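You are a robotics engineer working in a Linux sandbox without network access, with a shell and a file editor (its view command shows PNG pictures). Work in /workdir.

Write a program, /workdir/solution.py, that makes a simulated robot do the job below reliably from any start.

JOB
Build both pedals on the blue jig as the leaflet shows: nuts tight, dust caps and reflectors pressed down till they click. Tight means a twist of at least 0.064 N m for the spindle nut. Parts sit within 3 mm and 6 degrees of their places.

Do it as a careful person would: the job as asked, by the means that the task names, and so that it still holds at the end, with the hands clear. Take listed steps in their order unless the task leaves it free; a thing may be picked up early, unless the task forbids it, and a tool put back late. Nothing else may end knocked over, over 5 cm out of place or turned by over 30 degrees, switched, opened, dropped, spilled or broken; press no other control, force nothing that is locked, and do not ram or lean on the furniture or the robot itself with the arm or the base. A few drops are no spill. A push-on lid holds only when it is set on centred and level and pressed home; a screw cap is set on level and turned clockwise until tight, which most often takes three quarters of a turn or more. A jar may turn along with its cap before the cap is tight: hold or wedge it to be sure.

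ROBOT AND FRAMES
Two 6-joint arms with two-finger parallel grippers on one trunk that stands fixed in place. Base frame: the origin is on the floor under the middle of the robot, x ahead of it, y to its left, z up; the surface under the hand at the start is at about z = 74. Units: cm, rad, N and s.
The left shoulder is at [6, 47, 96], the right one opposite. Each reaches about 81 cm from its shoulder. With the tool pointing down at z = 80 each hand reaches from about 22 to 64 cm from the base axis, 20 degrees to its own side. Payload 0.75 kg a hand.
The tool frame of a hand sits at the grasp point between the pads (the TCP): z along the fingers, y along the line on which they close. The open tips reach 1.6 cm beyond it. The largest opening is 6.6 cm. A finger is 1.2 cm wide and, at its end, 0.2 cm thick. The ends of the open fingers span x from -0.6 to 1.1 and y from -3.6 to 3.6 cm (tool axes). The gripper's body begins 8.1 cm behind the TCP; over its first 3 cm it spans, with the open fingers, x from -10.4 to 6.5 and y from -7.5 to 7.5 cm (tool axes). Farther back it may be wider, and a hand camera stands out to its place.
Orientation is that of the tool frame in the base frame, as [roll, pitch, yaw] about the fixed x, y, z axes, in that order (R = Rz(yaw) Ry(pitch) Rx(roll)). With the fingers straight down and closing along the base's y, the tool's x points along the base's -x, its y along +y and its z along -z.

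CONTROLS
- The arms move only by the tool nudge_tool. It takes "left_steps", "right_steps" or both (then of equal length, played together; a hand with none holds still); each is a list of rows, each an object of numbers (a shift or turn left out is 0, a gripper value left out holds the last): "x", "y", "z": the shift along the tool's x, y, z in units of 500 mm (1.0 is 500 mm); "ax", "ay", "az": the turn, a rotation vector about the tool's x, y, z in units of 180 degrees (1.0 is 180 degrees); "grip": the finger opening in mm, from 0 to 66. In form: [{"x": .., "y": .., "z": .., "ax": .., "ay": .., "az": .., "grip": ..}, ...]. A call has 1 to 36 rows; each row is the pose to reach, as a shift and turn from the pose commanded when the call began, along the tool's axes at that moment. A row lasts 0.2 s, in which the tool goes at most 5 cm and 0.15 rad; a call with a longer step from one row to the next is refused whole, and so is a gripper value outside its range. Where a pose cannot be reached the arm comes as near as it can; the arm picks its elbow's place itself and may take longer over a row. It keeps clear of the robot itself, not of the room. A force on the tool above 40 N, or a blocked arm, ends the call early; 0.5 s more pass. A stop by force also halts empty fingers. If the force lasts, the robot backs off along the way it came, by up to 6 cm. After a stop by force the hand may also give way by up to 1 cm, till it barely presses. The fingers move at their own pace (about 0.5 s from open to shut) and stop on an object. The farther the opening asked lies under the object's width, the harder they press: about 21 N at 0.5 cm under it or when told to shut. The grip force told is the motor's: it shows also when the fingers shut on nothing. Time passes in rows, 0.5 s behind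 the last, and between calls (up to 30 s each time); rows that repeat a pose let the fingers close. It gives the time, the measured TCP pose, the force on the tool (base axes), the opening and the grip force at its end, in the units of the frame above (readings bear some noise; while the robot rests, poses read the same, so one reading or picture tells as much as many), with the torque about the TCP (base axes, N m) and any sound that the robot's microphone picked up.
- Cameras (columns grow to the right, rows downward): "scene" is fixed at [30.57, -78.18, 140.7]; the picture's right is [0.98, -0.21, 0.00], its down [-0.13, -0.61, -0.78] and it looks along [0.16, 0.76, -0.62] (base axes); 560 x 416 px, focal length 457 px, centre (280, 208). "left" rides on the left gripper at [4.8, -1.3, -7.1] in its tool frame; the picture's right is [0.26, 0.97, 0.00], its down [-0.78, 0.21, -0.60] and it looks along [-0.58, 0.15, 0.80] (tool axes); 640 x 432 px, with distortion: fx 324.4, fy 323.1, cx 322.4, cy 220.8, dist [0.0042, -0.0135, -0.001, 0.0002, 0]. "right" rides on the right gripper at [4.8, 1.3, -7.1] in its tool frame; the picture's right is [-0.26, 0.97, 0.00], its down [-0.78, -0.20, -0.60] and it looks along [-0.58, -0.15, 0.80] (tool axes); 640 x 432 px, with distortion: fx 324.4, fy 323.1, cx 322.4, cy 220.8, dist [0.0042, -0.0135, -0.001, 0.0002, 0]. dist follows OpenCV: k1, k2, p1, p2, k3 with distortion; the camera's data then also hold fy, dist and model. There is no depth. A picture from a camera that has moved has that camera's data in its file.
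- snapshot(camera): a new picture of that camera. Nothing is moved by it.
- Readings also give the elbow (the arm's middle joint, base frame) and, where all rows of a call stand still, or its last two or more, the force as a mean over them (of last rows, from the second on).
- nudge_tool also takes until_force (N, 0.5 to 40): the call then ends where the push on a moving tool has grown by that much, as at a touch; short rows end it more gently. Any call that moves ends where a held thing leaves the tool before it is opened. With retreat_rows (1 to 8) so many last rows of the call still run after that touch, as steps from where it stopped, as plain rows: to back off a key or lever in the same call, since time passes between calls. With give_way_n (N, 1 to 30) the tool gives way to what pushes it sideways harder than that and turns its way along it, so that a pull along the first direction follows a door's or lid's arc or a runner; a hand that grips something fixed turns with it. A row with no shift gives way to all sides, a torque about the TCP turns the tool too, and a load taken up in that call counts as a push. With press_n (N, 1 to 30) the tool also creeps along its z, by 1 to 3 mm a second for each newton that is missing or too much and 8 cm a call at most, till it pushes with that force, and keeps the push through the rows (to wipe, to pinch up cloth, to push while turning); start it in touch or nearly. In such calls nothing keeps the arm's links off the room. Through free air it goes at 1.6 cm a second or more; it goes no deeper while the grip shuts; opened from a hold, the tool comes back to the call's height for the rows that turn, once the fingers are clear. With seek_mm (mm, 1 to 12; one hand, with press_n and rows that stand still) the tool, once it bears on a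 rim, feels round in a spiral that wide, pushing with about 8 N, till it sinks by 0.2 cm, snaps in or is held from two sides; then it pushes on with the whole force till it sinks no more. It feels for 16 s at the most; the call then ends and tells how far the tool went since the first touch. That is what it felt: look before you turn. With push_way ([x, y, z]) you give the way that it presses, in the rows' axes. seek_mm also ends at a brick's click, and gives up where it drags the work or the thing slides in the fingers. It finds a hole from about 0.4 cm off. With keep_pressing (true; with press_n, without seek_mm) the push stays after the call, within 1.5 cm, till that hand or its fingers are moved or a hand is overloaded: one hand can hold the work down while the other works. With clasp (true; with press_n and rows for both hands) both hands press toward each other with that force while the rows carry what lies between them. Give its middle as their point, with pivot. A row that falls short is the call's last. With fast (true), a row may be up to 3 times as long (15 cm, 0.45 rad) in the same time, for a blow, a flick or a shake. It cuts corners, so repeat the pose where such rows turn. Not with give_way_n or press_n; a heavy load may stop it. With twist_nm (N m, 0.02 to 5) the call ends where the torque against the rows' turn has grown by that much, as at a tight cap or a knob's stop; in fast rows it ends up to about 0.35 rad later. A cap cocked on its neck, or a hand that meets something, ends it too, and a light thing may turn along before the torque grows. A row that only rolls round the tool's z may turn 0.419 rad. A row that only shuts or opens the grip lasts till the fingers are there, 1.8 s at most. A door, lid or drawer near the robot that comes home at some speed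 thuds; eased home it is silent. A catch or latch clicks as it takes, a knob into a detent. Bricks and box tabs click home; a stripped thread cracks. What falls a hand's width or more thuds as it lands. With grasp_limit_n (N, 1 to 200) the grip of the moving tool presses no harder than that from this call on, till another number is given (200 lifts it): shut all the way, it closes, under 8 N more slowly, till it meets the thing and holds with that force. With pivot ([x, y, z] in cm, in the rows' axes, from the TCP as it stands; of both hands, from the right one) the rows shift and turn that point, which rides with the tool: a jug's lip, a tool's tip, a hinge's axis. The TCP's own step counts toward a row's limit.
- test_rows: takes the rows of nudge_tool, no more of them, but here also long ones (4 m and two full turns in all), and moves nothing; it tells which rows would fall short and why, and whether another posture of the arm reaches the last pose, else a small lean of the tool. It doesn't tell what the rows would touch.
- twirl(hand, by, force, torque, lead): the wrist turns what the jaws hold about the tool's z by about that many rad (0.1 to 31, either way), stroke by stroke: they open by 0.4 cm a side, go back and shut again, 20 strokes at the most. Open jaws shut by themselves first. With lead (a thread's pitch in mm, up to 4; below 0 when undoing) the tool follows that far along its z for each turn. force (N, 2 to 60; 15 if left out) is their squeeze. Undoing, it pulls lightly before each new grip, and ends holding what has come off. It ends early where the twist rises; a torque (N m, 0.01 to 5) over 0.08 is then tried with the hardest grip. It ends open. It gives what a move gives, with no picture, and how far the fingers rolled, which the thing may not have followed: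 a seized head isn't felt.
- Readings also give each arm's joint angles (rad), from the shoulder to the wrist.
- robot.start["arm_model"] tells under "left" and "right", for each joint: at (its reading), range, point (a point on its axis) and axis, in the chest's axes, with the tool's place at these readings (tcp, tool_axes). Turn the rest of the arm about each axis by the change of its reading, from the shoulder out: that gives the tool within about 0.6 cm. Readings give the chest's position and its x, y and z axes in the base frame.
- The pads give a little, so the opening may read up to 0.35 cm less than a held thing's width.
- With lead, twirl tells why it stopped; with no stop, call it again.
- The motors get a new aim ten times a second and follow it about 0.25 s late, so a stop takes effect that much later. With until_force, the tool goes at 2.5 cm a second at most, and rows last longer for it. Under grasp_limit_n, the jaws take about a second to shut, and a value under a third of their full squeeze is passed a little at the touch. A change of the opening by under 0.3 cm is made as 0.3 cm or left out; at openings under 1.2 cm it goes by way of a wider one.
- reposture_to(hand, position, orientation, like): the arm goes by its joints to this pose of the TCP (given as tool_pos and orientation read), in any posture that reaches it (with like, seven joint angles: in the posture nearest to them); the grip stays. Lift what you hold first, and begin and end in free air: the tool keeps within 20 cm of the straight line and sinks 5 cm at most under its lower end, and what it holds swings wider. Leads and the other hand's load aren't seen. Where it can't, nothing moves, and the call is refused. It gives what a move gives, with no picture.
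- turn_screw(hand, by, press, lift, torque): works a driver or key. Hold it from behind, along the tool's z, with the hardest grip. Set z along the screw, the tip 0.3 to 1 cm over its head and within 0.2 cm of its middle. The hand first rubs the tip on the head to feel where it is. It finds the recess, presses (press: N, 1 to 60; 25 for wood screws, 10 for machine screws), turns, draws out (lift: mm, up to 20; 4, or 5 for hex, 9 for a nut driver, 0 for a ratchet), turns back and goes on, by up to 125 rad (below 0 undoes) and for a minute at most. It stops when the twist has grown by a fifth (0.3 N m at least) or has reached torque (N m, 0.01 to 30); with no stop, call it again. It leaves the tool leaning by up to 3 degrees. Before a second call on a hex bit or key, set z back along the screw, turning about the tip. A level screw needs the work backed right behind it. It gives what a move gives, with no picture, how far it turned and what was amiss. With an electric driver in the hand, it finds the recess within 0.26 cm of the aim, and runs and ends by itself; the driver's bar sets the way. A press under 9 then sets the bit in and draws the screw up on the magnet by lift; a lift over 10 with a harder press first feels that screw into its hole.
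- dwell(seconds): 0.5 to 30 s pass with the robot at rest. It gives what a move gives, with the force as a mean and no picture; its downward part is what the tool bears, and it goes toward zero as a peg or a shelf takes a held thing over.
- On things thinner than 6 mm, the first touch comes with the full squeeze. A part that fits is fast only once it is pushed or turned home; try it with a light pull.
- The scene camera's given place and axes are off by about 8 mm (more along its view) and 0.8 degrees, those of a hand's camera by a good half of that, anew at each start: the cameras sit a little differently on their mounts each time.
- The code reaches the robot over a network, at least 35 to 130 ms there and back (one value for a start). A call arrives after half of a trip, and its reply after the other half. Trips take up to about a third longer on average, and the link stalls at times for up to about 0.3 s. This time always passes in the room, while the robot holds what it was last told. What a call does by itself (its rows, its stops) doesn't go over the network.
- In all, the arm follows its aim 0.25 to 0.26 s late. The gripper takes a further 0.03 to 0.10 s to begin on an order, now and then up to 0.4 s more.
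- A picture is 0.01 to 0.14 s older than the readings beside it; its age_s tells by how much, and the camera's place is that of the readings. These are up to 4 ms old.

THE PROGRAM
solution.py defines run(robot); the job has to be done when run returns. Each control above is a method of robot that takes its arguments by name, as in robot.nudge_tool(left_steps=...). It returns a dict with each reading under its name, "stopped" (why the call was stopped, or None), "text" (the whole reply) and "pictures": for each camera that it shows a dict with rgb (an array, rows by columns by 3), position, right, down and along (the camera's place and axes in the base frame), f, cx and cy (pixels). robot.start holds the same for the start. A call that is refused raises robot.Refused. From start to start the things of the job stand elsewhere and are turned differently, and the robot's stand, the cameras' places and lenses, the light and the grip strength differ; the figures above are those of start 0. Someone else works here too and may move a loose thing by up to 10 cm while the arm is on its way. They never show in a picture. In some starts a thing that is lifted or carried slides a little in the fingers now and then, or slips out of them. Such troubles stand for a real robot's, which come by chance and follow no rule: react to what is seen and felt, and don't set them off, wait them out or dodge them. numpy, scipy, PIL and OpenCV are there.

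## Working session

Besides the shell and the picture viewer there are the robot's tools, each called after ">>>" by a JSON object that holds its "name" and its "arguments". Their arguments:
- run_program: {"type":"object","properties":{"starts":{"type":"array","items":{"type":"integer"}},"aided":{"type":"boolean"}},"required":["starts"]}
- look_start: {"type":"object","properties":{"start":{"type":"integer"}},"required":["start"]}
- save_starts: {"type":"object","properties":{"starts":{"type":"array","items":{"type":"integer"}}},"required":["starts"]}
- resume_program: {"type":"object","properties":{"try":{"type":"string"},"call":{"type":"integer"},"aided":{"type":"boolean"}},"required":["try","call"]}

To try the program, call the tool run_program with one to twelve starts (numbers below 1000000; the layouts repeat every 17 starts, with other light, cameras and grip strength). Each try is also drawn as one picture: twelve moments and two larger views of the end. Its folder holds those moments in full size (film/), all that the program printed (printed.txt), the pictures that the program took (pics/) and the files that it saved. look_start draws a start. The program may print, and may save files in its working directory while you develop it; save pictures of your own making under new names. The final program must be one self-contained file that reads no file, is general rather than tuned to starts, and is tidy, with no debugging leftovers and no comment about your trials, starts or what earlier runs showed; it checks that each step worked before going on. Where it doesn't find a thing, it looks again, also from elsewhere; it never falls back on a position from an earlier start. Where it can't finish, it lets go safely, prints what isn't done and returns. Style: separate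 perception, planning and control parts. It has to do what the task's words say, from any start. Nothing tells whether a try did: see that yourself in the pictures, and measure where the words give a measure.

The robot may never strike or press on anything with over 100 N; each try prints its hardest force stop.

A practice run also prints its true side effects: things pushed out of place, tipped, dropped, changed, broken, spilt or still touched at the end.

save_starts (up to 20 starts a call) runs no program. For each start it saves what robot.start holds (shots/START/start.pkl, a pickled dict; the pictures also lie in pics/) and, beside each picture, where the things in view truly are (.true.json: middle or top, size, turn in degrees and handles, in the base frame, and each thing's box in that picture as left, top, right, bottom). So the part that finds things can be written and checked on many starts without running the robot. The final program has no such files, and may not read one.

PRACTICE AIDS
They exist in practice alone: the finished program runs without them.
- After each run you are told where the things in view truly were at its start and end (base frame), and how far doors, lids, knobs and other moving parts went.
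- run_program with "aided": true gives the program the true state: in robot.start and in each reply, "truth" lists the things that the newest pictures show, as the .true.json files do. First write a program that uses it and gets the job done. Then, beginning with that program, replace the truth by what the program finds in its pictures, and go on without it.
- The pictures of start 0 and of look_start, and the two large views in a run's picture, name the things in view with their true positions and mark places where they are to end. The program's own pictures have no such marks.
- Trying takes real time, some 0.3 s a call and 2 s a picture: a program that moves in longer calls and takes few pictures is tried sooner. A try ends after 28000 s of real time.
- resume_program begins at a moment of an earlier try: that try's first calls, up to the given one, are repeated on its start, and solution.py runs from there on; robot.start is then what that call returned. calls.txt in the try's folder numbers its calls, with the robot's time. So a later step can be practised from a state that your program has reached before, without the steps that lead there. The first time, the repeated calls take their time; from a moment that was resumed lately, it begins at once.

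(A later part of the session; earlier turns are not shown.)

>>> {"name": "run_program", "arguments": {"starts": [154,155,156,157,158,159,160,161,162,163,164,165]}}

```text
start 154: the program ran to its end; ended at 2737 s after 1869 calls; force stops 0; side effects: none; picture: runs/050_start154/film.png
truly, at the start (base frame, cm): pedal spindle middle [68.1, 23.3, 81.7], turned -74.0 degrees; dust seal middle [53.5, 19.2, 76.4], turned -74.0 degrees; inner bearing middle [51.9, 24.8, 76.5], turned -74.0 degrees; pedal body middle [38.6, 30.1, 78.4], turned -2.0 degrees; outer bearing middle [50.4, 30.4, 76.5], turned -74.0 degrees; spindle washer middle [48.8, 36.0, 76.4], turned -74.0 degrees; pedal spindle middle [63.8, -21.8, 81.7], turned -93.0 degrees; dust seal middle [48.6, -20.9, 76.4], turned -93.0 degrees; inner bearing middle [48.2, -26.7, 76.5], turned -93.0 degrees; pedal body middle [38.2, -9.6, 78.4], turned -80.0 degrees; spindle washer middle [47.5, -38.3, 76.4], turned -93.0 degrees; spindle nut middle [60.4, 21.2, 76.6], turned -74.0 degrees; dust cap middle [45.0, 5.4, 75.0], turned 13.0 degrees; pedal reflector middle [57.2, 32.5, 78.5], turned -74.0 degrees; pedal reflector middle [55.7, 38.1, 78.5], turned -74.0 degrees; spindle nut middle [55.8, -21.4, 76.6], turned -93.0 degrees
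truly, at the end (base frame, cm): pedal body middle [54.0, 7.8, 82.2], turned 92.0 degrees; pedal body middle [54.1, -5.8, 82.2], turned 91.0 degrees; dust cap middle [54.0, 7.8, 87.3], turned -41.0 degrees; pedal reflector middle [53.9, 12.1, 83.3], turned -88.0 degrees; dust cap middle [54.1, -5.8, 87.3], turned 4.0 degrees; pedal reflector middle [34.8, 5.2, 74.2], turned -62.0 degrees; pedal parts board middle [55.8, -30.0, 76.2], turned -94.0 degrees
Not done: the right pedal's reflector.

start 155: the program ran to its end; ended at 2478 s after 1605 calls; force stops 0; side effects: none; picture: runs/050_start155/film.png
truly, at the start (base frame, cm): pedal spindle middle [60.6, 19.7, 81.7], turned -83.0 degrees; dust seal middle [45.5, 17.9, 76.4], turned -83.0 degrees; inner bearing middle [44.8, 23.7, 76.5], turned -83.0 degrees; pedal body middle [48.7, 10.3, 78.4], turned 106.0 degrees; outer bearing middle [44.2, 29.5, 76.5], turned -83.0 degrees; spindle washer middle [43.5, 35.2, 76.4], turned -83.0 degrees; pedal spindle middle [62.2, -18.8, 81.7], turned -84.0 degrees; dust seal middle [47.1, -20.5, 76.4], turned -84.0 degrees; inner bearing middle [47.8, -26.2, 76.5], turned -84.0 degrees; pedal body middle [39.5, -9.9, 78.4], turned 33.0 degrees; outer bearing middle [48.4, -32.0, 76.5], turned -84.0 degrees; spindle washer middle [49.0, -37.8, 76.4], turned -84.0 degrees; spindle nut middle [52.6, 18.8, 76.6], turned -83.0 degrees; dust cap middle [65.6, 7.1, 75.0], turned -22.0 degrees; pedal reflector middle [51.3, 30.5, 78.5], turned -83.0 degrees; pedal reflector middle [50.6, 36.2, 78.5], turned -83.0 degrees
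truly, at the end (base frame, cm): pedal body middle [54.0, 7.7, 82.2], turned 89.0 degrees; pedal body middle [54.1, -5.8, 82.2], turned -90.0 degrees; dust cap middle [54.0, 7.7, 87.3], turned 25.0 degrees; pedal reflector middle [54.1, 12.0, 83.3], turned -91.0 degrees; pedal reflector middle [53.9, 3.4, 83.4], turned -91.0 degrees; dust cap middle [54.1, -5.8, 87.3], turned -89.0 degrees; pedal reflector middle [54.1, -10.1, 83.3], turned -90.0 degrees; pedal reflector middle [54.0, -1.5, 83.3], turned -90.0 degrees; pedal parts board middle [52.3, 27.6, 76.2], turned -83.0 degrees; pedal parts board middle [56.0, -28.3, 76.2], turned -84.0 degrees
Both pedals are built.

start 156: the program ran to its end; ended at 2226 s after 1512 calls; force stops 0; side effects: none; picture: runs/050_start156/film.png
truly, at the start (base frame, cm): pedal spindle middle [67.4, 22.5, 81.7], turned -70.0 degrees; dust seal middle [53.1, 17.4, 76.4], turned -70.0 degrees; inner bearing middle [51.1, 22.8, 76.5], turned -70.0 degrees; pedal body middle [63.3, 0.9, 78.4], turned -170.0 degrees; outer bearing middle [49.1, 28.3, 76.5], turned -70.0 degrees; spindle washer middle [47.2, 33.7, 76.4], turned -70.0 degrees; pedal spindle middle [58.8, -20.3, 81.7], turned -87.0 degrees; dust seal middle [43.6, -21.1, 76.4], turned -87.0 degrees; inner bearing middle [43.9, -26.9, 76.5], turned -87.0 degrees; pedal body middle [45.6, -48.9, 78.4], turned 145.0 degrees; outer bearing middle [44.2, -32.7, 76.5], turned -87.0 degrees; spindle washer middle [44.5, -38.5, 76.4], turned -87.0 degrees; spindle nut middle [59.8, 19.8, 76.6], turned -70.0 degrees; dust cap middle [38.8, 36.1, 75.0], turned 31.0 degrees; pedal reflector middle [55.9, 30.9, 78.5], turned -70.0 degrees;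 pedal reflector middle [53.9, 36.4, 78.5], turned -70.0 degrees
truly, at the end (base frame, cm): pedal body middle [54.1, 2.8, 82.2], turned 90.0 degrees; pedal body middle [54.1, -10.8, 82.2], turned 90.0 degrees; dust cap middle [54.1, 2.8, 87.3], turned -77.0 degrees; pedal reflector middle [54.0, -1.5, 83.4], turned -90.0 degrees; pedal reflector middle [54.1, 7.1, 83.3], turned -90.0 degrees; dust cap middle [54.1, -10.8, 87.3], turned 55.0 degrees; pedal reflector middle [54.1, -15.1, 83.4], turned -90.0 degrees; pedal parts board middle [52.1, -29.4, 76.2], turned -87.0 degrees; pedal parts board middle [57.0, 28.5, 76.2], turned -70.0 degrees
Both pedals are built.

start 157: the program ran to its end; ended at 2278 s after 1484 calls; force stops 0; side effects: none; picture: runs/050_start157/film.png
truly, at the start (base frame, cm): pedal spindle middle [57.6, 22.6, 81.7], turned -105.0 degrees; dust seal middle [43.0, 26.5, 76.4], turned -105.0 degrees; inner bearing middle [44.5, 32.1, 76.5], turned -105.0 degrees; pedal body middle [67.6, 4.1, 78.4], turned 121.0 degrees; outer bearing middle [45.9, 37.7, 76.5], turned -105.0 degrees; spindle washer middle [47.4, 43.3, 76.4], turned -105.0 degrees; pedal spindle middle [64.0, -19.2, 81.7], turned -101.0 degrees; dust seal middle [49.0, -16.4, 76.4], turned -101.0 degrees; inner bearing middle [48.0, -22.1, 76.5], turned -101.0 degrees; pedal body middle [64.2, -34.1, 79.8], turned 47.0 degrees; outer bearing middle [46.9, -27.8, 76.5], turned -101.0 degrees; spindle washer middle [45.8, -33.5, 76.4], turned -101.0 degrees; spindle nut middle [49.9, 24.7, 76.6], turned -105.0 degrees; dust cap middle [38.5, 13.1, 75.0], turned 104.0 degrees; pedal reflector middle [53.0, 36.1, 78.5], turned -105.0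 degrees; pedal reflector middle [54.5, 41.7, 78.5], turned -105.0 degrees
truly, at the end (base frame, cm): pedal body middle [54.0, 7.7, 82.2], turned 93.0 degrees; pedal body middle [54.0, -5.8, 82.2], turned -88.0 degrees; dust cap middle [54.0, 7.7, 87.3], turned 105.0 degrees; pedal reflector middle [54.2, 3.4, 83.3], turned -87.0 degrees; pedal reflector middle [53.8, 12.0, 83.3], turned -87.0 degrees; dust cap middle [54.0, -5.8, 87.3], turned -108.0 degrees; pedal reflector middle [54.1, -10.1, 83.4], turned -88.0 degrees; pedal reflector middle [53.8, -1.5, 83.3], turned -88.0 degrees; pedal parts board middle [53.1, 32.9, 76.2], turned -105.0 degrees
Both pedals are built.

start 158: the program ran to its end; ended at 2502 s after 1612 calls; force stops 0; side effects: none; picture: runs/050_start158/film.png
truly, at the start (base frame, cm): pedal spindle middle [65.3, 20.9, 81.7], turned -91.0 degrees; dust seal middle [50.1, 21.1, 76.4], turned -91.0 degrees; inner bearing middle [50.1, 26.9, 76.5], turned -91.0 degrees; pedal body middle [66.8, 38.7, 79.8], turned 150.0 degrees; outer bearing middle [50.2, 32.7, 76.5], turned -91.0 degrees; spindle washer middle [50.2, 38.5, 76.4], turned -91.0 degrees; pedal spindle middle [50.1, -15.8, 81.7], turned -96.0 degrees; dust seal middle [35.0, -14.2, 76.4], turned -96.0 degrees; inner bearing middle [34.4, -20.0, 76.5], turned -96.0 degrees; pedal body middle [38.5, -42.7, 75.1], turned -179.0 degrees; outer bearing middle [33.8, -25.7, 76.5], turned -96.0 degrees; spindle washer middle [33.2, -31.5, 76.4], turned -96.0 degrees; spindle nut middle [57.3, 21.0, 76.6], turned -91.0 degrees; dust cap middle [40.3, 27.4, 75.0], turned -63.0 degrees; pedal reflector middle [57.4, 32.8, 78.5], turned -91.0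 degrees; pedal reflector middle [57.4, 38.6, 78.5], turned -91.0 degrees
truly, at the end (base frame, cm): pedal body middle [54.0, 7.8, 82.2], turned -89.0 degrees; pedal body middle [54.0, -5.8, 82.2], turned 91.0 degrees; dust cap middle [54.0, 7.8, 87.3], turned -27.0 degrees; pedal reflector middle [54.0, 12.1, 83.3], turned -89.0 degrees; pedal reflector middle [54.1, 3.5, 83.3], turned -89.0 degrees; dust cap middle [54.0, -5.8, 87.3], turned 55.0 degrees; pedal reflector middle [54.1, -10.1, 83.3], turned -89.0 degrees; pedal reflector middle [54.0, -1.5, 83.3], turned -89.0 degrees; pedal parts board middle [42.0, -23.7, 76.2], turned -96.0 degrees
Both pedals are built.

start 159: the program ran to its end; ended at 3245 s after 2124 calls; force stops 0; side effects: none; picture: runs/050_start159/film.png
truly, at the start (base frame, cm): pedal spindle middle [50.3, 19.9, 81.7], turned -97.0 degrees; dust seal middle [35.2, 21.7, 76.4], turned -97.0 degrees; inner bearing middle [36.0, 27.5, 76.5], turned -97.0 degrees; pedal body middle [69.4, 21.3, 78.4], turned 95.0 degrees; outer bearing middle [36.7, 33.2, 76.5], turned -97.0 degrees; spindle washer middle [37.4, 39.0, 76.4], turned -97.0 degrees; pedal spindle middle [52.2, -17.3, 81.7], turned -72.0 degrees; dust seal middle [37.7, -21.9, 76.4], turned -72.0 degrees; inner bearing middle [39.5, -27.5, 76.5], turned -72.0 degrees; pedal body middle [56.8, -23.3, 79.8], turned 32.0 degrees; outer bearing middle [41.2, -33.0, 76.5], turned -72.0 degrees; spindle washer middle [43.0, -38.5, 76.4], turned -72.0 degrees; spindle nut middle [42.4, 20.8, 76.6], turned -97.0 degrees; dust cap middle [45.4, 3.5, 75.0], turned -179.0 degrees; pedal reflector middle [43.8, 32.5, 78.5], turned -97.0 degrees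; pedal reflector middle [44.5, 38.3, 78.5], turned -97.0 degrees
truly, at the end (base frame, cm): pedal body middle [54.0, 7.8, 82.2], turned 93.0 degrees; pedal spindle middle [54.0, -5.8, 81.5], turned -93.0 degrees; pedal body middle [54.0, -5.8, 82.2], turned -88.0 degrees; dust cap middle [54.0, 7.8, 87.3], turned -172.0 degrees; pedal reflector middle [53.7, 12.1, 83.3], turned -87.0 degrees; dust cap middle [54.0, -5.8, 87.3], turned -77.0 degrees; pedal reflector middle [54.2, -10.1, 83.3], turned -88.0 degrees; pedal reflector middle [53.9, -1.5, 83.4], turned -88.0 degrees; pedal parts board middle [44.2, 29.5, 76.2], turned -97.0 degrees; pedal parts board middle [47.8, -27.8, 76.2], turned -73.0 degrees
Not done: the left pedal's reflector.

start 160: the program ran to its end; ended at 3117 s after 2004 calls; force stops 0; side effects: none; picture: runs/050_start160/film.png
truly, at the start (base frame, cm): pedal spindle middle [63.8, 16.9, 81.7], turned -97.0 degrees; dust seal middle [48.7, 18.8, 76.4], turned -97.0 degrees; inner bearing middle [49.4, 24.5, 76.5], turned -97.0 degrees; pedal body middle [50.5, 46.3, 78.4], turned -74.0 degrees; outer bearing middle [50.1, 30.3, 76.5], turned -97.0 degrees; spindle washer middle [50.8, 36.0, 76.4], turned -97.0 degrees; pedal spindle middle [65.9, -14.3, 81.7], turned -91.0 degrees; dust seal middle [50.7, -14.1, 76.4], turned -91.0 degrees; inner bearing middle [50.6, -19.9, 76.5], turned -91.0 degrees; pedal body middle [55.3, -40.2, 78.4], turned 56.0 degrees; outer bearing middle [50.5, -25.7, 76.5], turned -91.0 degrees; spindle washer middle [50.5, -31.5, 76.4], turned -91.0 degrees; spindle nut middle [55.9, 17.9, 76.6], turned -97.0 degrees; dust cap middle [40.9, 16.4, 75.0], turned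 -35.0 degrees; pedal reflector middle [57.3, 29.6, 78.5], turned -97.0 degrees; pedal reflector middle [58.0, 35.4, 78.5], turned -97.0 degrees
truly, at the end (base frame, cm): pedal body middle [54.1, 7.8, 82.2], turned -90.0 degrees; pedal body middle [54.1, -5.8, 82.2], turned 92.0 degrees; dust cap middle [54.1, 7.8, 87.3], turned 56.0 degrees; pedal reflector middle [48.6, 48.1, 74.2], turned -27.0 degrees; pedal reflector middle [54.0, 3.5, 83.3], turned -90.0 degrees; dust cap middle [54.1, -5.8, 87.3], turned 132.0 degrees; pedal reflector middle [53.9, -1.5, 83.3], turned -88.0 degrees; pedal reflector middle [54.2, -10.1, 83.3], turned -88.0 degrees
Not done: the left pedal's reflector.

start 161: the program ran to its end; ended at 6718 s after 3145 calls; force stops 0; side effects: none; picture: runs/050_start161/film.png
truly, at the start (base frame, cm): pedal spindle middle [50.4, 10.6, 81.7], turned -89.0 degrees; dust seal middle [35.2, 10.5, 76.4], turned -89.0 degrees; inner bearing middle [35.2, 16.3, 76.5], turned -89.0 degrees; pedal body middle [46.0, 31.8, 79.8], turned 174.0 degrees; outer bearing middle [35.1, 22.1, 76.5], turned -89.0 degrees; spindle washer middle [35.1, 27.9, 76.4], turned -89.0 degrees; pedal spindle middle [55.4, -26.6, 81.7], turned -96.0 degrees; dust seal middle [40.3, -24.9, 76.4], turned -96.0 degrees; inner bearing middle [39.6, -30.7, 76.5], turned -96.0 degrees; pedal body middle [56.0, -53.3, 78.4], turned 166.0 degrees; outer bearing middle [39.0, -36.4, 76.5], turned -96.0 degrees; spindle washer middle [38.4, -42.2, 76.4], turned -96.0 degrees; spindle nut middle [42.4, 10.5, 76.6], turned -89.0 degrees; dust cap middle [45.4, -1.0, 75.0], turned -67.0 degrees; pedal reflector middle [42.3, 22.3, 78.5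], turned -89.0 degrees; pedal reflector middle [42.3, 28.1, 78.5], turned -89.0 degrees
truly, at the end (base frame, cm): pedal body middle [54.0, -2.2, 82.2], turned -88.0 degrees; pedal body middle [54.1, -15.8, 82.2], turned 88.0 degrees; dust cap middle [54.0, -2.2, 87.3], turned -22.0 degrees; pedal reflector middle [41.0, 0.9, 78.9], turned 71.0 degrees; dust cap middle [54.1, -15.8, 87.3], turned 46.0 degrees; pedal reflector middle [66.0, -22.7, 74.2], turned 44.0 degrees; pedal reflector middle [65.2, -16.3, 74.2], turned 3.0 degrees; pedal parts board middle [41.4, -25.4, 77.2], turned 115.0 degrees
Not done: the left pedal's reflector, the left pedal's reflector, the right pedal's reflec

start 162: the program ran to its end; ended at 3219 s after 1948 calls; force stops 0; side effects: none; picture: runs/050_start162/film.png
truly, at the start (base frame, cm): pedal spindle middle [62.6, 19.7, 81.7], turned -79.0 degrees; dust seal middle [47.7, 16.8, 76.4], turned -79.0 degrees; inner bearing middle [46.6, 22.5, 76.5], turned -79.0 degrees; pedal body middle [71.0, 23.5, 78.4], turned -94.0 degrees; outer bearing middle [45.5, 28.2, 76.5], turned -79.0 degrees; spindle washer middle [44.4, 33.9, 76.4], turned -79.0 degrees; pedal spindle middle [61.8, -21.0, 81.7], turned -95.0 degrees; dust seal middle [46.7, -19.7, 76.4], turned -95.0 degrees; inner bearing middle [46.2, -25.5, 76.5], turned -95.0 degrees; pedal body middle [63.4, -8.4, 78.4], turned -120.0 degrees; outer bearing middle [45.7, -31.3, 76.5], turned -95.0 degrees; spindle washer middle [45.2, -37.1, 76.4], turned -95.0 degrees; spindle nut middle [54.7, 18.2, 76.6], turned -79.0 degrees; dust cap middle [50.4, 11.3, 75.4], turned 107.0 degrees; pedal reflector middle [52.5, 29.7, 78.5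], turned -79.0 degrees; pedal reflector middle [51.4, 35.4, 78.5], turned -79.0 degrees
truly, at the end (base frame, cm): pedal body middle [54.1, 7.7, 82.2], turned -89.0 degrees; pedal spindle middle [54.0, -5.8, 81.5], turned -93.0 degrees; dust seal middle [54.0, -5.8, 77.6], turned 8.0 degrees; pedal body middle [54.0, -5.8, 82.2], turned 88.0 degrees; dust cap middle [54.1, 7.7, 87.3], turned -179.0 degrees; pedal reflector middle [34.9, 0.1, 74.2], turned -101.0 degrees; pedal reflector middle [54.0, 12.0, 83.3], turned -89.0 degrees; dust cap middle [54.0, -5.8, 87.3], turned -61.0 degrees; pedal reflector middle [54.2, -1.5, 83.4], turned -92.0 degrees; pedal parts board middle [53.9, -29.1, 76.2], turned -95.0 degrees; pedal parts board middle [54.1, 26.8, 76.2], turned -79.0 degrees
Not done: the left pedal's reflector.

start 163: the program ran to its end; ended at 2574 s after 1641 calls; force stops 0; side effects: none; picture: runs/050_start163/film.png
truly, at the start (base frame, cm): pedal spindle middle [54.5, 17.4, 81.7], turned -88.0 degrees; dust seal middle [39.3, 16.9, 76.4], turned -88.0 degrees; inner bearing middle [39.1, 22.7, 76.5], turned -88.0 degrees; pedal body middle [49.5, 12.4, 76.8], turned -176.0 degrees; outer bearing middle [38.9, 28.5, 76.5], turned -88.0 degrees; spindle washer middle [38.7, 34.2, 76.4], turned -88.0 degrees; pedal spindle middle [62.7, -25.7, 81.7], turned -78.0 degrees; dust seal middle [47.9, -29.0, 76.4], turned -78.0 degrees; inner bearing middle [49.1, -34.7, 76.5], turned -78.0 degrees; pedal body middle [67.6, -41.8, 79.8], turned -131.0 degrees; spindle nut middle [46.5, 17.1, 76.6], turned -88.0 degrees; dust cap middle [69.6, 30.8, 75.0], turned -156.0 degrees; pedal reflector middle [46.1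, 28.9, 78.5], turned -88.0 degrees; pedal reflector middle [45.8, 34.7, 78.5], turned -88.0 degrees; spindle nut middle [54.9, -27.5, 76.6], turned -78.0 degrees; dust cap middle [38.2, -34.4, 75.0], turned -98.0 degrees
truly, at the end (base frame, cm): pedal body middle [54.1, 2.8, 82.2], turned 92.0 degrees; pedal spindle middle [54.0, -10.8, 81.5], turned -91.0 degrees; dust seal middle [54.0, -10.8, 77.6], turned 178.0 degrees; pedal body middle [54.1, -10.7, 82.2], turned 88.0 degrees; dust cap middle [54.1, 2.8, 87.3], turned -36.0 degrees; pedal reflector middle [54.2, -1.5, 83.3], turned -88.0 degrees; pedal reflector middle [53.9, 7.0, 83.3], turned -88.0 degrees; dust cap middle [54.1, -10.7, 87.3], turned 74.0 degrees; pedal reflector middle [54.2, -6.4, 83.3], turned -92.0 degrees; pedal reflector middle [43.3, -51.3, 77.1], turned -34.0 degrees; pedal parts board middle [47.0, 25.8, 76.2], turned -88.0 degrees; pedal parts board middle [57.6, -35.9, 76.2], turned -77.0 degrees
Not done: the right pedal's reflector.

start 164: the program ran to its end; ended at 3726 s after 2267 calls; force stops 0; side effects: none; picture: runs/050_start164/film.png
truly, at the start (base frame, cm): pedal spindle middle [67.7, 23.3, 81.7], turned -86.0 degrees; dust seal middle [52.5, 22.2, 76.4], turned -86.0 degrees; inner bearing middle [52.1, 28.0, 76.5], turned -86.0 degrees; pedal body middle [40.2, 18.9, 78.4], turned 113.0 degrees; outer bearing middle [51.6, 33.7, 76.5], turned -86.0 degrees; spindle washer middle [51.2, 39.5, 76.4], turned -86.0 degrees; pedal spindle middle [60.4, -14.6, 81.7], turned -95.0 degrees; dust seal middle [45.3, -13.3, 76.4], turned -95.0 degrees; inner bearing middle [44.8, -19.1, 76.5], turned -95.0 degrees; pedal body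 middle [37.9, -25.2, 78.4], turned 59.0 degrees; outer bearing middle [44.3, -24.9, 76.5], turned -95.0 degrees; spindle washer middle [43.8, -30.6, 76.4], turned -95.0 degrees; spindle nut middle [59.7, 22.7, 76.6], turned -86.0 degrees; dust cap middle [57.2, 48.7, 75.0], turned 86.0 degrees; pedal reflector middle [58.8, 34.5, 78.5], turned -86.0 degrees; pedal reflector middle [58.3, 40.3, 78.5], turned -86.0 degrees
truly, at the end (base frame, cm): pedal body middle [54.0, 12.7, 82.2], turned 93.0 degrees; pedal body middle [54.0, -0.7, 82.2], turned -93.0 degrees; dust cap middle [54.0, 12.7, 87.3], turned 129.0 degrees; pedal reflector middle [53.8, 17.0, 83.4], turned -87.0 degrees; pedal reflector middle [54.2, 8.4, 83.3], turned -87.0 degrees; dust cap middle [54.0, -0.7, 87.3], turned 13.0 degrees; pedal reflector middle [64.9, 2.0, 74.7], turned -50.0 degrees; pedal reflector middle [33.3, 3.0, 77.1], turned -63.0 degrees
Not done: the right pedal's reflector, the right pedal's reflector.

start 165: the program ran to its end; ended at 2838 s after 1712 calls; force stops 0; side effects: none; picture: runs/050_start165/film.png
truly, at the start (base frame, cm): pedal spindle middle [66.4, 22.1, 81.7], turned -94.0 degrees; dust seal middle [51.3, 23.1, 76.4], turned -94.0 degrees; inner bearing middle [51.6, 28.9, 76.5], turned -94.0 degrees; pedal body middle [66.9, 9.4, 78.4], turned 60.0 degrees; outer bearing middle [52.0, 34.7, 76.5], turned -94.0 degrees; spindle washer middle [52.4, 40.5, 76.4], turned -94.0 degrees; pedal spindle middle [60.9, -20.7, 81.7], turned -103.0 degrees; dust seal middle [46.0, -17.4, 76.4], turned -103.0 degrees; inner bearing middle [44.8, -23.1, 76.5], turned -103.0 degrees; pedal body middle [43.5, -41.8, 78.4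], turned 11.0 degrees; outer bearing middle [43.5, -28.7, 76.5], turned -103.0 degrees; spindle washer middle [42.2, -34.4, 76.4], turned -103.0 degrees; spindle nut middle [58.4, 22.6, 76.6], turned -94.0 degrees; dust cap middle [48.5, 13.1, 75.0], turned 47.0 degrees; pedal reflector middle [59.2, 34.4, 78.5], turned -94.0 degrees; pedal reflector middle [59.6, 40.2, 78.5], turned -94.0 degrees
truly, at the end (base frame, cm): pedal body middle [54.0, 7.7, 82.2], turned 90.0 degrees; pedal spindle middle [54.0, -5.8, 81.5], turned -93.0 degrees; pedal body middle [54.0, -5.8, 82.2], turned 89.0 degrees; dust cap middle [54.0, 7.7, 87.3], turned -150.0 degrees; pedal reflector middle [38.1, -8.3, 74.2], turned 101.0 degrees; dust cap middle [54.0, -5.8, 87.3], turned -90.0 degrees; pedal reflector middle [54.1, -1.5, 83.3], turned -91.0 degrees; pedal parts board middle [51.9, -27.6, 76.2], turned -103.0 degrees
Not done: the left pedal's reflector.
```

```bash
cd /workdir; cat dev/ms.sh; for s in 154 159 160 162 163 165; do echo "=== $s"; grep -n -E "MISHAP|== BUILD.*reflector" runs/050_start$s/log.txt | cut -c1-140 | tail -n 22; done
```

```text
#!/bin/sh
# ms.sh RUN_startK [n] : condensed story
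grep -E "MISHAP|STOP|DROP|FIND|leads|flats|spot|plan|END|Traceback|PICK|INSERT|SET_DOWN|heard" runs/$1/log.txt | grep -v "^#27 spot\|neither hand" | sed 's/pt \[//; s/ skew//; s/ way//; s/array(//g; s/\[(.*//; s/  */ /g; s/spindle/sp/' | awk '/ plan /{p=$0; next} /PICK|INSERT|SET_DOWN/{print p " " $2; next} {print}' | cut -c1-150 | head -${2:-40}
=== 154
1303:#1203 == BUILD the left pedal's reflector t=1834 cpu=462
1320:#1220 MISHAP the reflector jams in its holder
1322:#1221 == BUILD the left pedal's reflector t=1859 cpu=466
1375:#1266 == BUILD the left pedal's reflector t=1913 cpu=480
1427:#1313 == BUILD the right pedal's reflector t=1976 cpu=498
1479:#1358 == BUILD the right pedal's reflector t=2032 cpu=511
1598:#1452 MISHAP the reflector does not go in
1600:#1452 == BUILD the right pedal's reflector t=2156 cpu=552
1702:#1526 MISHAP the reflector does not go in
1704:#1526 == BUILD the right pedal's reflector t=2247 cpu=584
1806:#1606 MISHAP the reflector does not go in
1808:#1606 == BUILD the right pedal's reflector t=2349 cpu=617
1910:#1681 MISHAP the reflector does not go in
1912:#1681 == BUILD the right pedal's reflector t=2448 cpu=654
2014:#1756 MISHAP the reflector does not go in
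2016:#1756 == BUILD the right pedal's reflector t=2550 cpu=692
2118:#1828 MISHAP the reflector does not go in
=== 159
669:#694 MISHAP the washer is off centre
706:#739 MISHAP the washer is off centre
743:#787 MISHAP the washer is off centre
780:#840 MISHAP the washer is off centre
817:#892 MISHAP the washer is off centre
854:#938 MISHAP the washer is off centre
1521:#1495 == BUILD the left pedal's reflector t=2332 cpu=505
1581:#1548 == BUILD the left pedal's reflector t=2405 cpu=522
1700:#1629 MISHAP the reflector does not go in
1702:#1629 == BUILD the left pedal's reflector t=2524 cpu=561
1804:#1698 MISHAP the reflector does not go in
1806:#1698 == BUILD the left pedal's reflector t=2616 cpu=592
1908:#1762 MISHAP the reflector does not go in
1910:#1762 == BUILD the left pedal's reflector t=2700 cpu=623
2012:#1831 MISHAP the reflector does not go in
2014:#1831 == BUILD the left pedal's reflector t=2789 cpu=651
2116:#1902 MISHAP the reflector does not go in
2118:#1902 == BUILD the left pedal's reflector t=2882 cpu=679
2220:#1974 MISHAP the reflector does not go in
2229:#1982 == BUILD the right pedal's reflector t=2993 cpu=718
2289:#2033 == BUILD the right pedal's reflector t=3070 cpu=737
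=== 160
1560:#1646 MISHAP neither hand gets there
1576:#1673 MISHAP the reflector was not found
1578:#1673 == BUILD the left pedal's reflector t=2440 cpu=533
1580:#1673 MISHAP neither hand gets there
1582:#1676 MISHAP neither hand gets there
1584:#1678 MISHAP neither hand gets there
1600:#1705 MISHAP the reflector was not found
1602:#1705 == BUILD the left pedal's reflector t=2507 cpu=549
1604:#1705 MISHAP neither hand gets there
1606:#1708 MISHAP neither hand gets there
1608:#1710 MISHAP neither hand gets there
1628:#1746 MISHAP the reflector was not found
1630:#1746 == BUILD the right pedal's reflector t=2616 cpu=573
1632:#1746 MISHAP neither hand gets there
1634:#1749 MISHAP neither hand gets there
1636:#1751 MISHAP neither hand gets there
1656:#1789 MISHAP the reflector was not found
1722:#1847 == BUILD the right pedal's reflector t=2817 cpu=619
1724:#1847 MISHAP neither hand gets there
1726:#1850 MISHAP neither hand gets there
1728:#1852 MISHAP neither hand gets there
1744:#1880 MISHAP the reflector was not found
=== 162
1311:#1381 == BUILD the left pedal's reflector t=2130 cpu=450
1370:#1435 == BUILD the left pedal's reflector t=2204 cpu=470
1489:#1525 MISHAP the reflector does not go in
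1491:#1525 == BUILD the left pedal's reflector t=2343 cpu=524
1598:#1568 MISHAP the reflector does not go in
1600:#1568 == BUILD the left pedal's reflector t=2453 cpu=575
1608:#1579 MISHAP no grasp takes the reflector to its place
1610:#1579 == BUILD the left pedal's reflector t=2470 cpu=579
1627:#1595 MISHAP the fingers missed the reflector
1629:#1596 == BUILD the left pedal's reflector t=2500 cpu=587
1675:#1642 MISHAP the reflector is no longer there
1677:#1642 == BUILD the left pedal's reflector t=2591 cpu=614
1696:#1676 MISHAP the reflector was not found
1698:#1676 == BUILD the right pedal's reflector t=2668 cpu=632
1721:#1718 MISHAP the reflector was not found
1793:#1779 == BUILD the right pedal's reflector t=2882 cpu=678
1812:#1814 MISHAP the reflector was not found
=== 163
1327:#1338 == BUILD the right pedal's reflector t=2020 cpu=437
1381:#1385 == BUILD the right pedal's reflector t=2084 cpu=456
1500:#1466 MISHAP the reflector does not go in
1502:#1466 == BUILD the right pedal's reflector t=2205 cpu=506
1510:#1476 MISHAP no grasp takes the reflector to its place
1512:#1476 == BUILD the right pedal's reflector t=2220 cpu=509
1517:#1478 MISHAP the reflector is no longer there
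1519:#1478 == BUILD the right pedal's reflector t=2227 cpu=512
1521:#1478 MISHAP neither hand gets there
1523:#1480 MISHAP neither hand gets there
1525:#1482 MISHAP neither hand gets there
1541:#1511 MISHAP the reflector was not found
1543:#1511 == BUILD the right pedal's reflector t=2290 cpu=530
1545:#1511 MISHAP neither hand gets there
1547:#1513 MISHAP neither hand gets there
1549:#1515 MISHAP neither hand gets there
1565:#1543 MISHAP the reflector was not found
1567:#1543 == BUILD the right pedal's reflector t=2364 cpu=545
1569:#1543 MISHAP neither hand gets there
1571:#1545 MISHAP neither hand gets there
1573:#1548 MISHAP neither hand gets there
1589:#1576 MISHAP the reflector was not found
=== 165
1294:#1243 == BUILD the left pedal's reflector t=1824 cpu=421
1396:#1337 MISHAP the reflector is not in its place
1398:#1337 == BUILD the left pedal's reflector t=1964 cpu=465
1414:#1358 MISHAP no grasp takes the reflector to its place
1416:#1358 == BUILD the left pedal's reflector t=2037 cpu=484
1426:#1375 MISHAP no grasp takes the reflector to its place
1428:#1375 == BUILD the left pedal's reflector t=2105 cpu=500
1438:#1391 MISHAP no grasp takes the reflector to its place
1440:#1391 == BUILD the left pedal's reflector t=2164 cpu=519
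1463:#1433 MISHAP no grasp takes the reflector to its place
1465:#1433 == BUILD the left pedal's reflector t=2293 cpu=556
1504:#1479 MISHAP the reflector is no longer there
1506:#1479 == BUILD the left pedal's reflector t=2431 cpu=595
1574:#1547 == BUILD the right pedal's reflector t=2552 cpu=623
1631:#1595 == BUILD the right pedal's reflector t=2618 cpu=641
```

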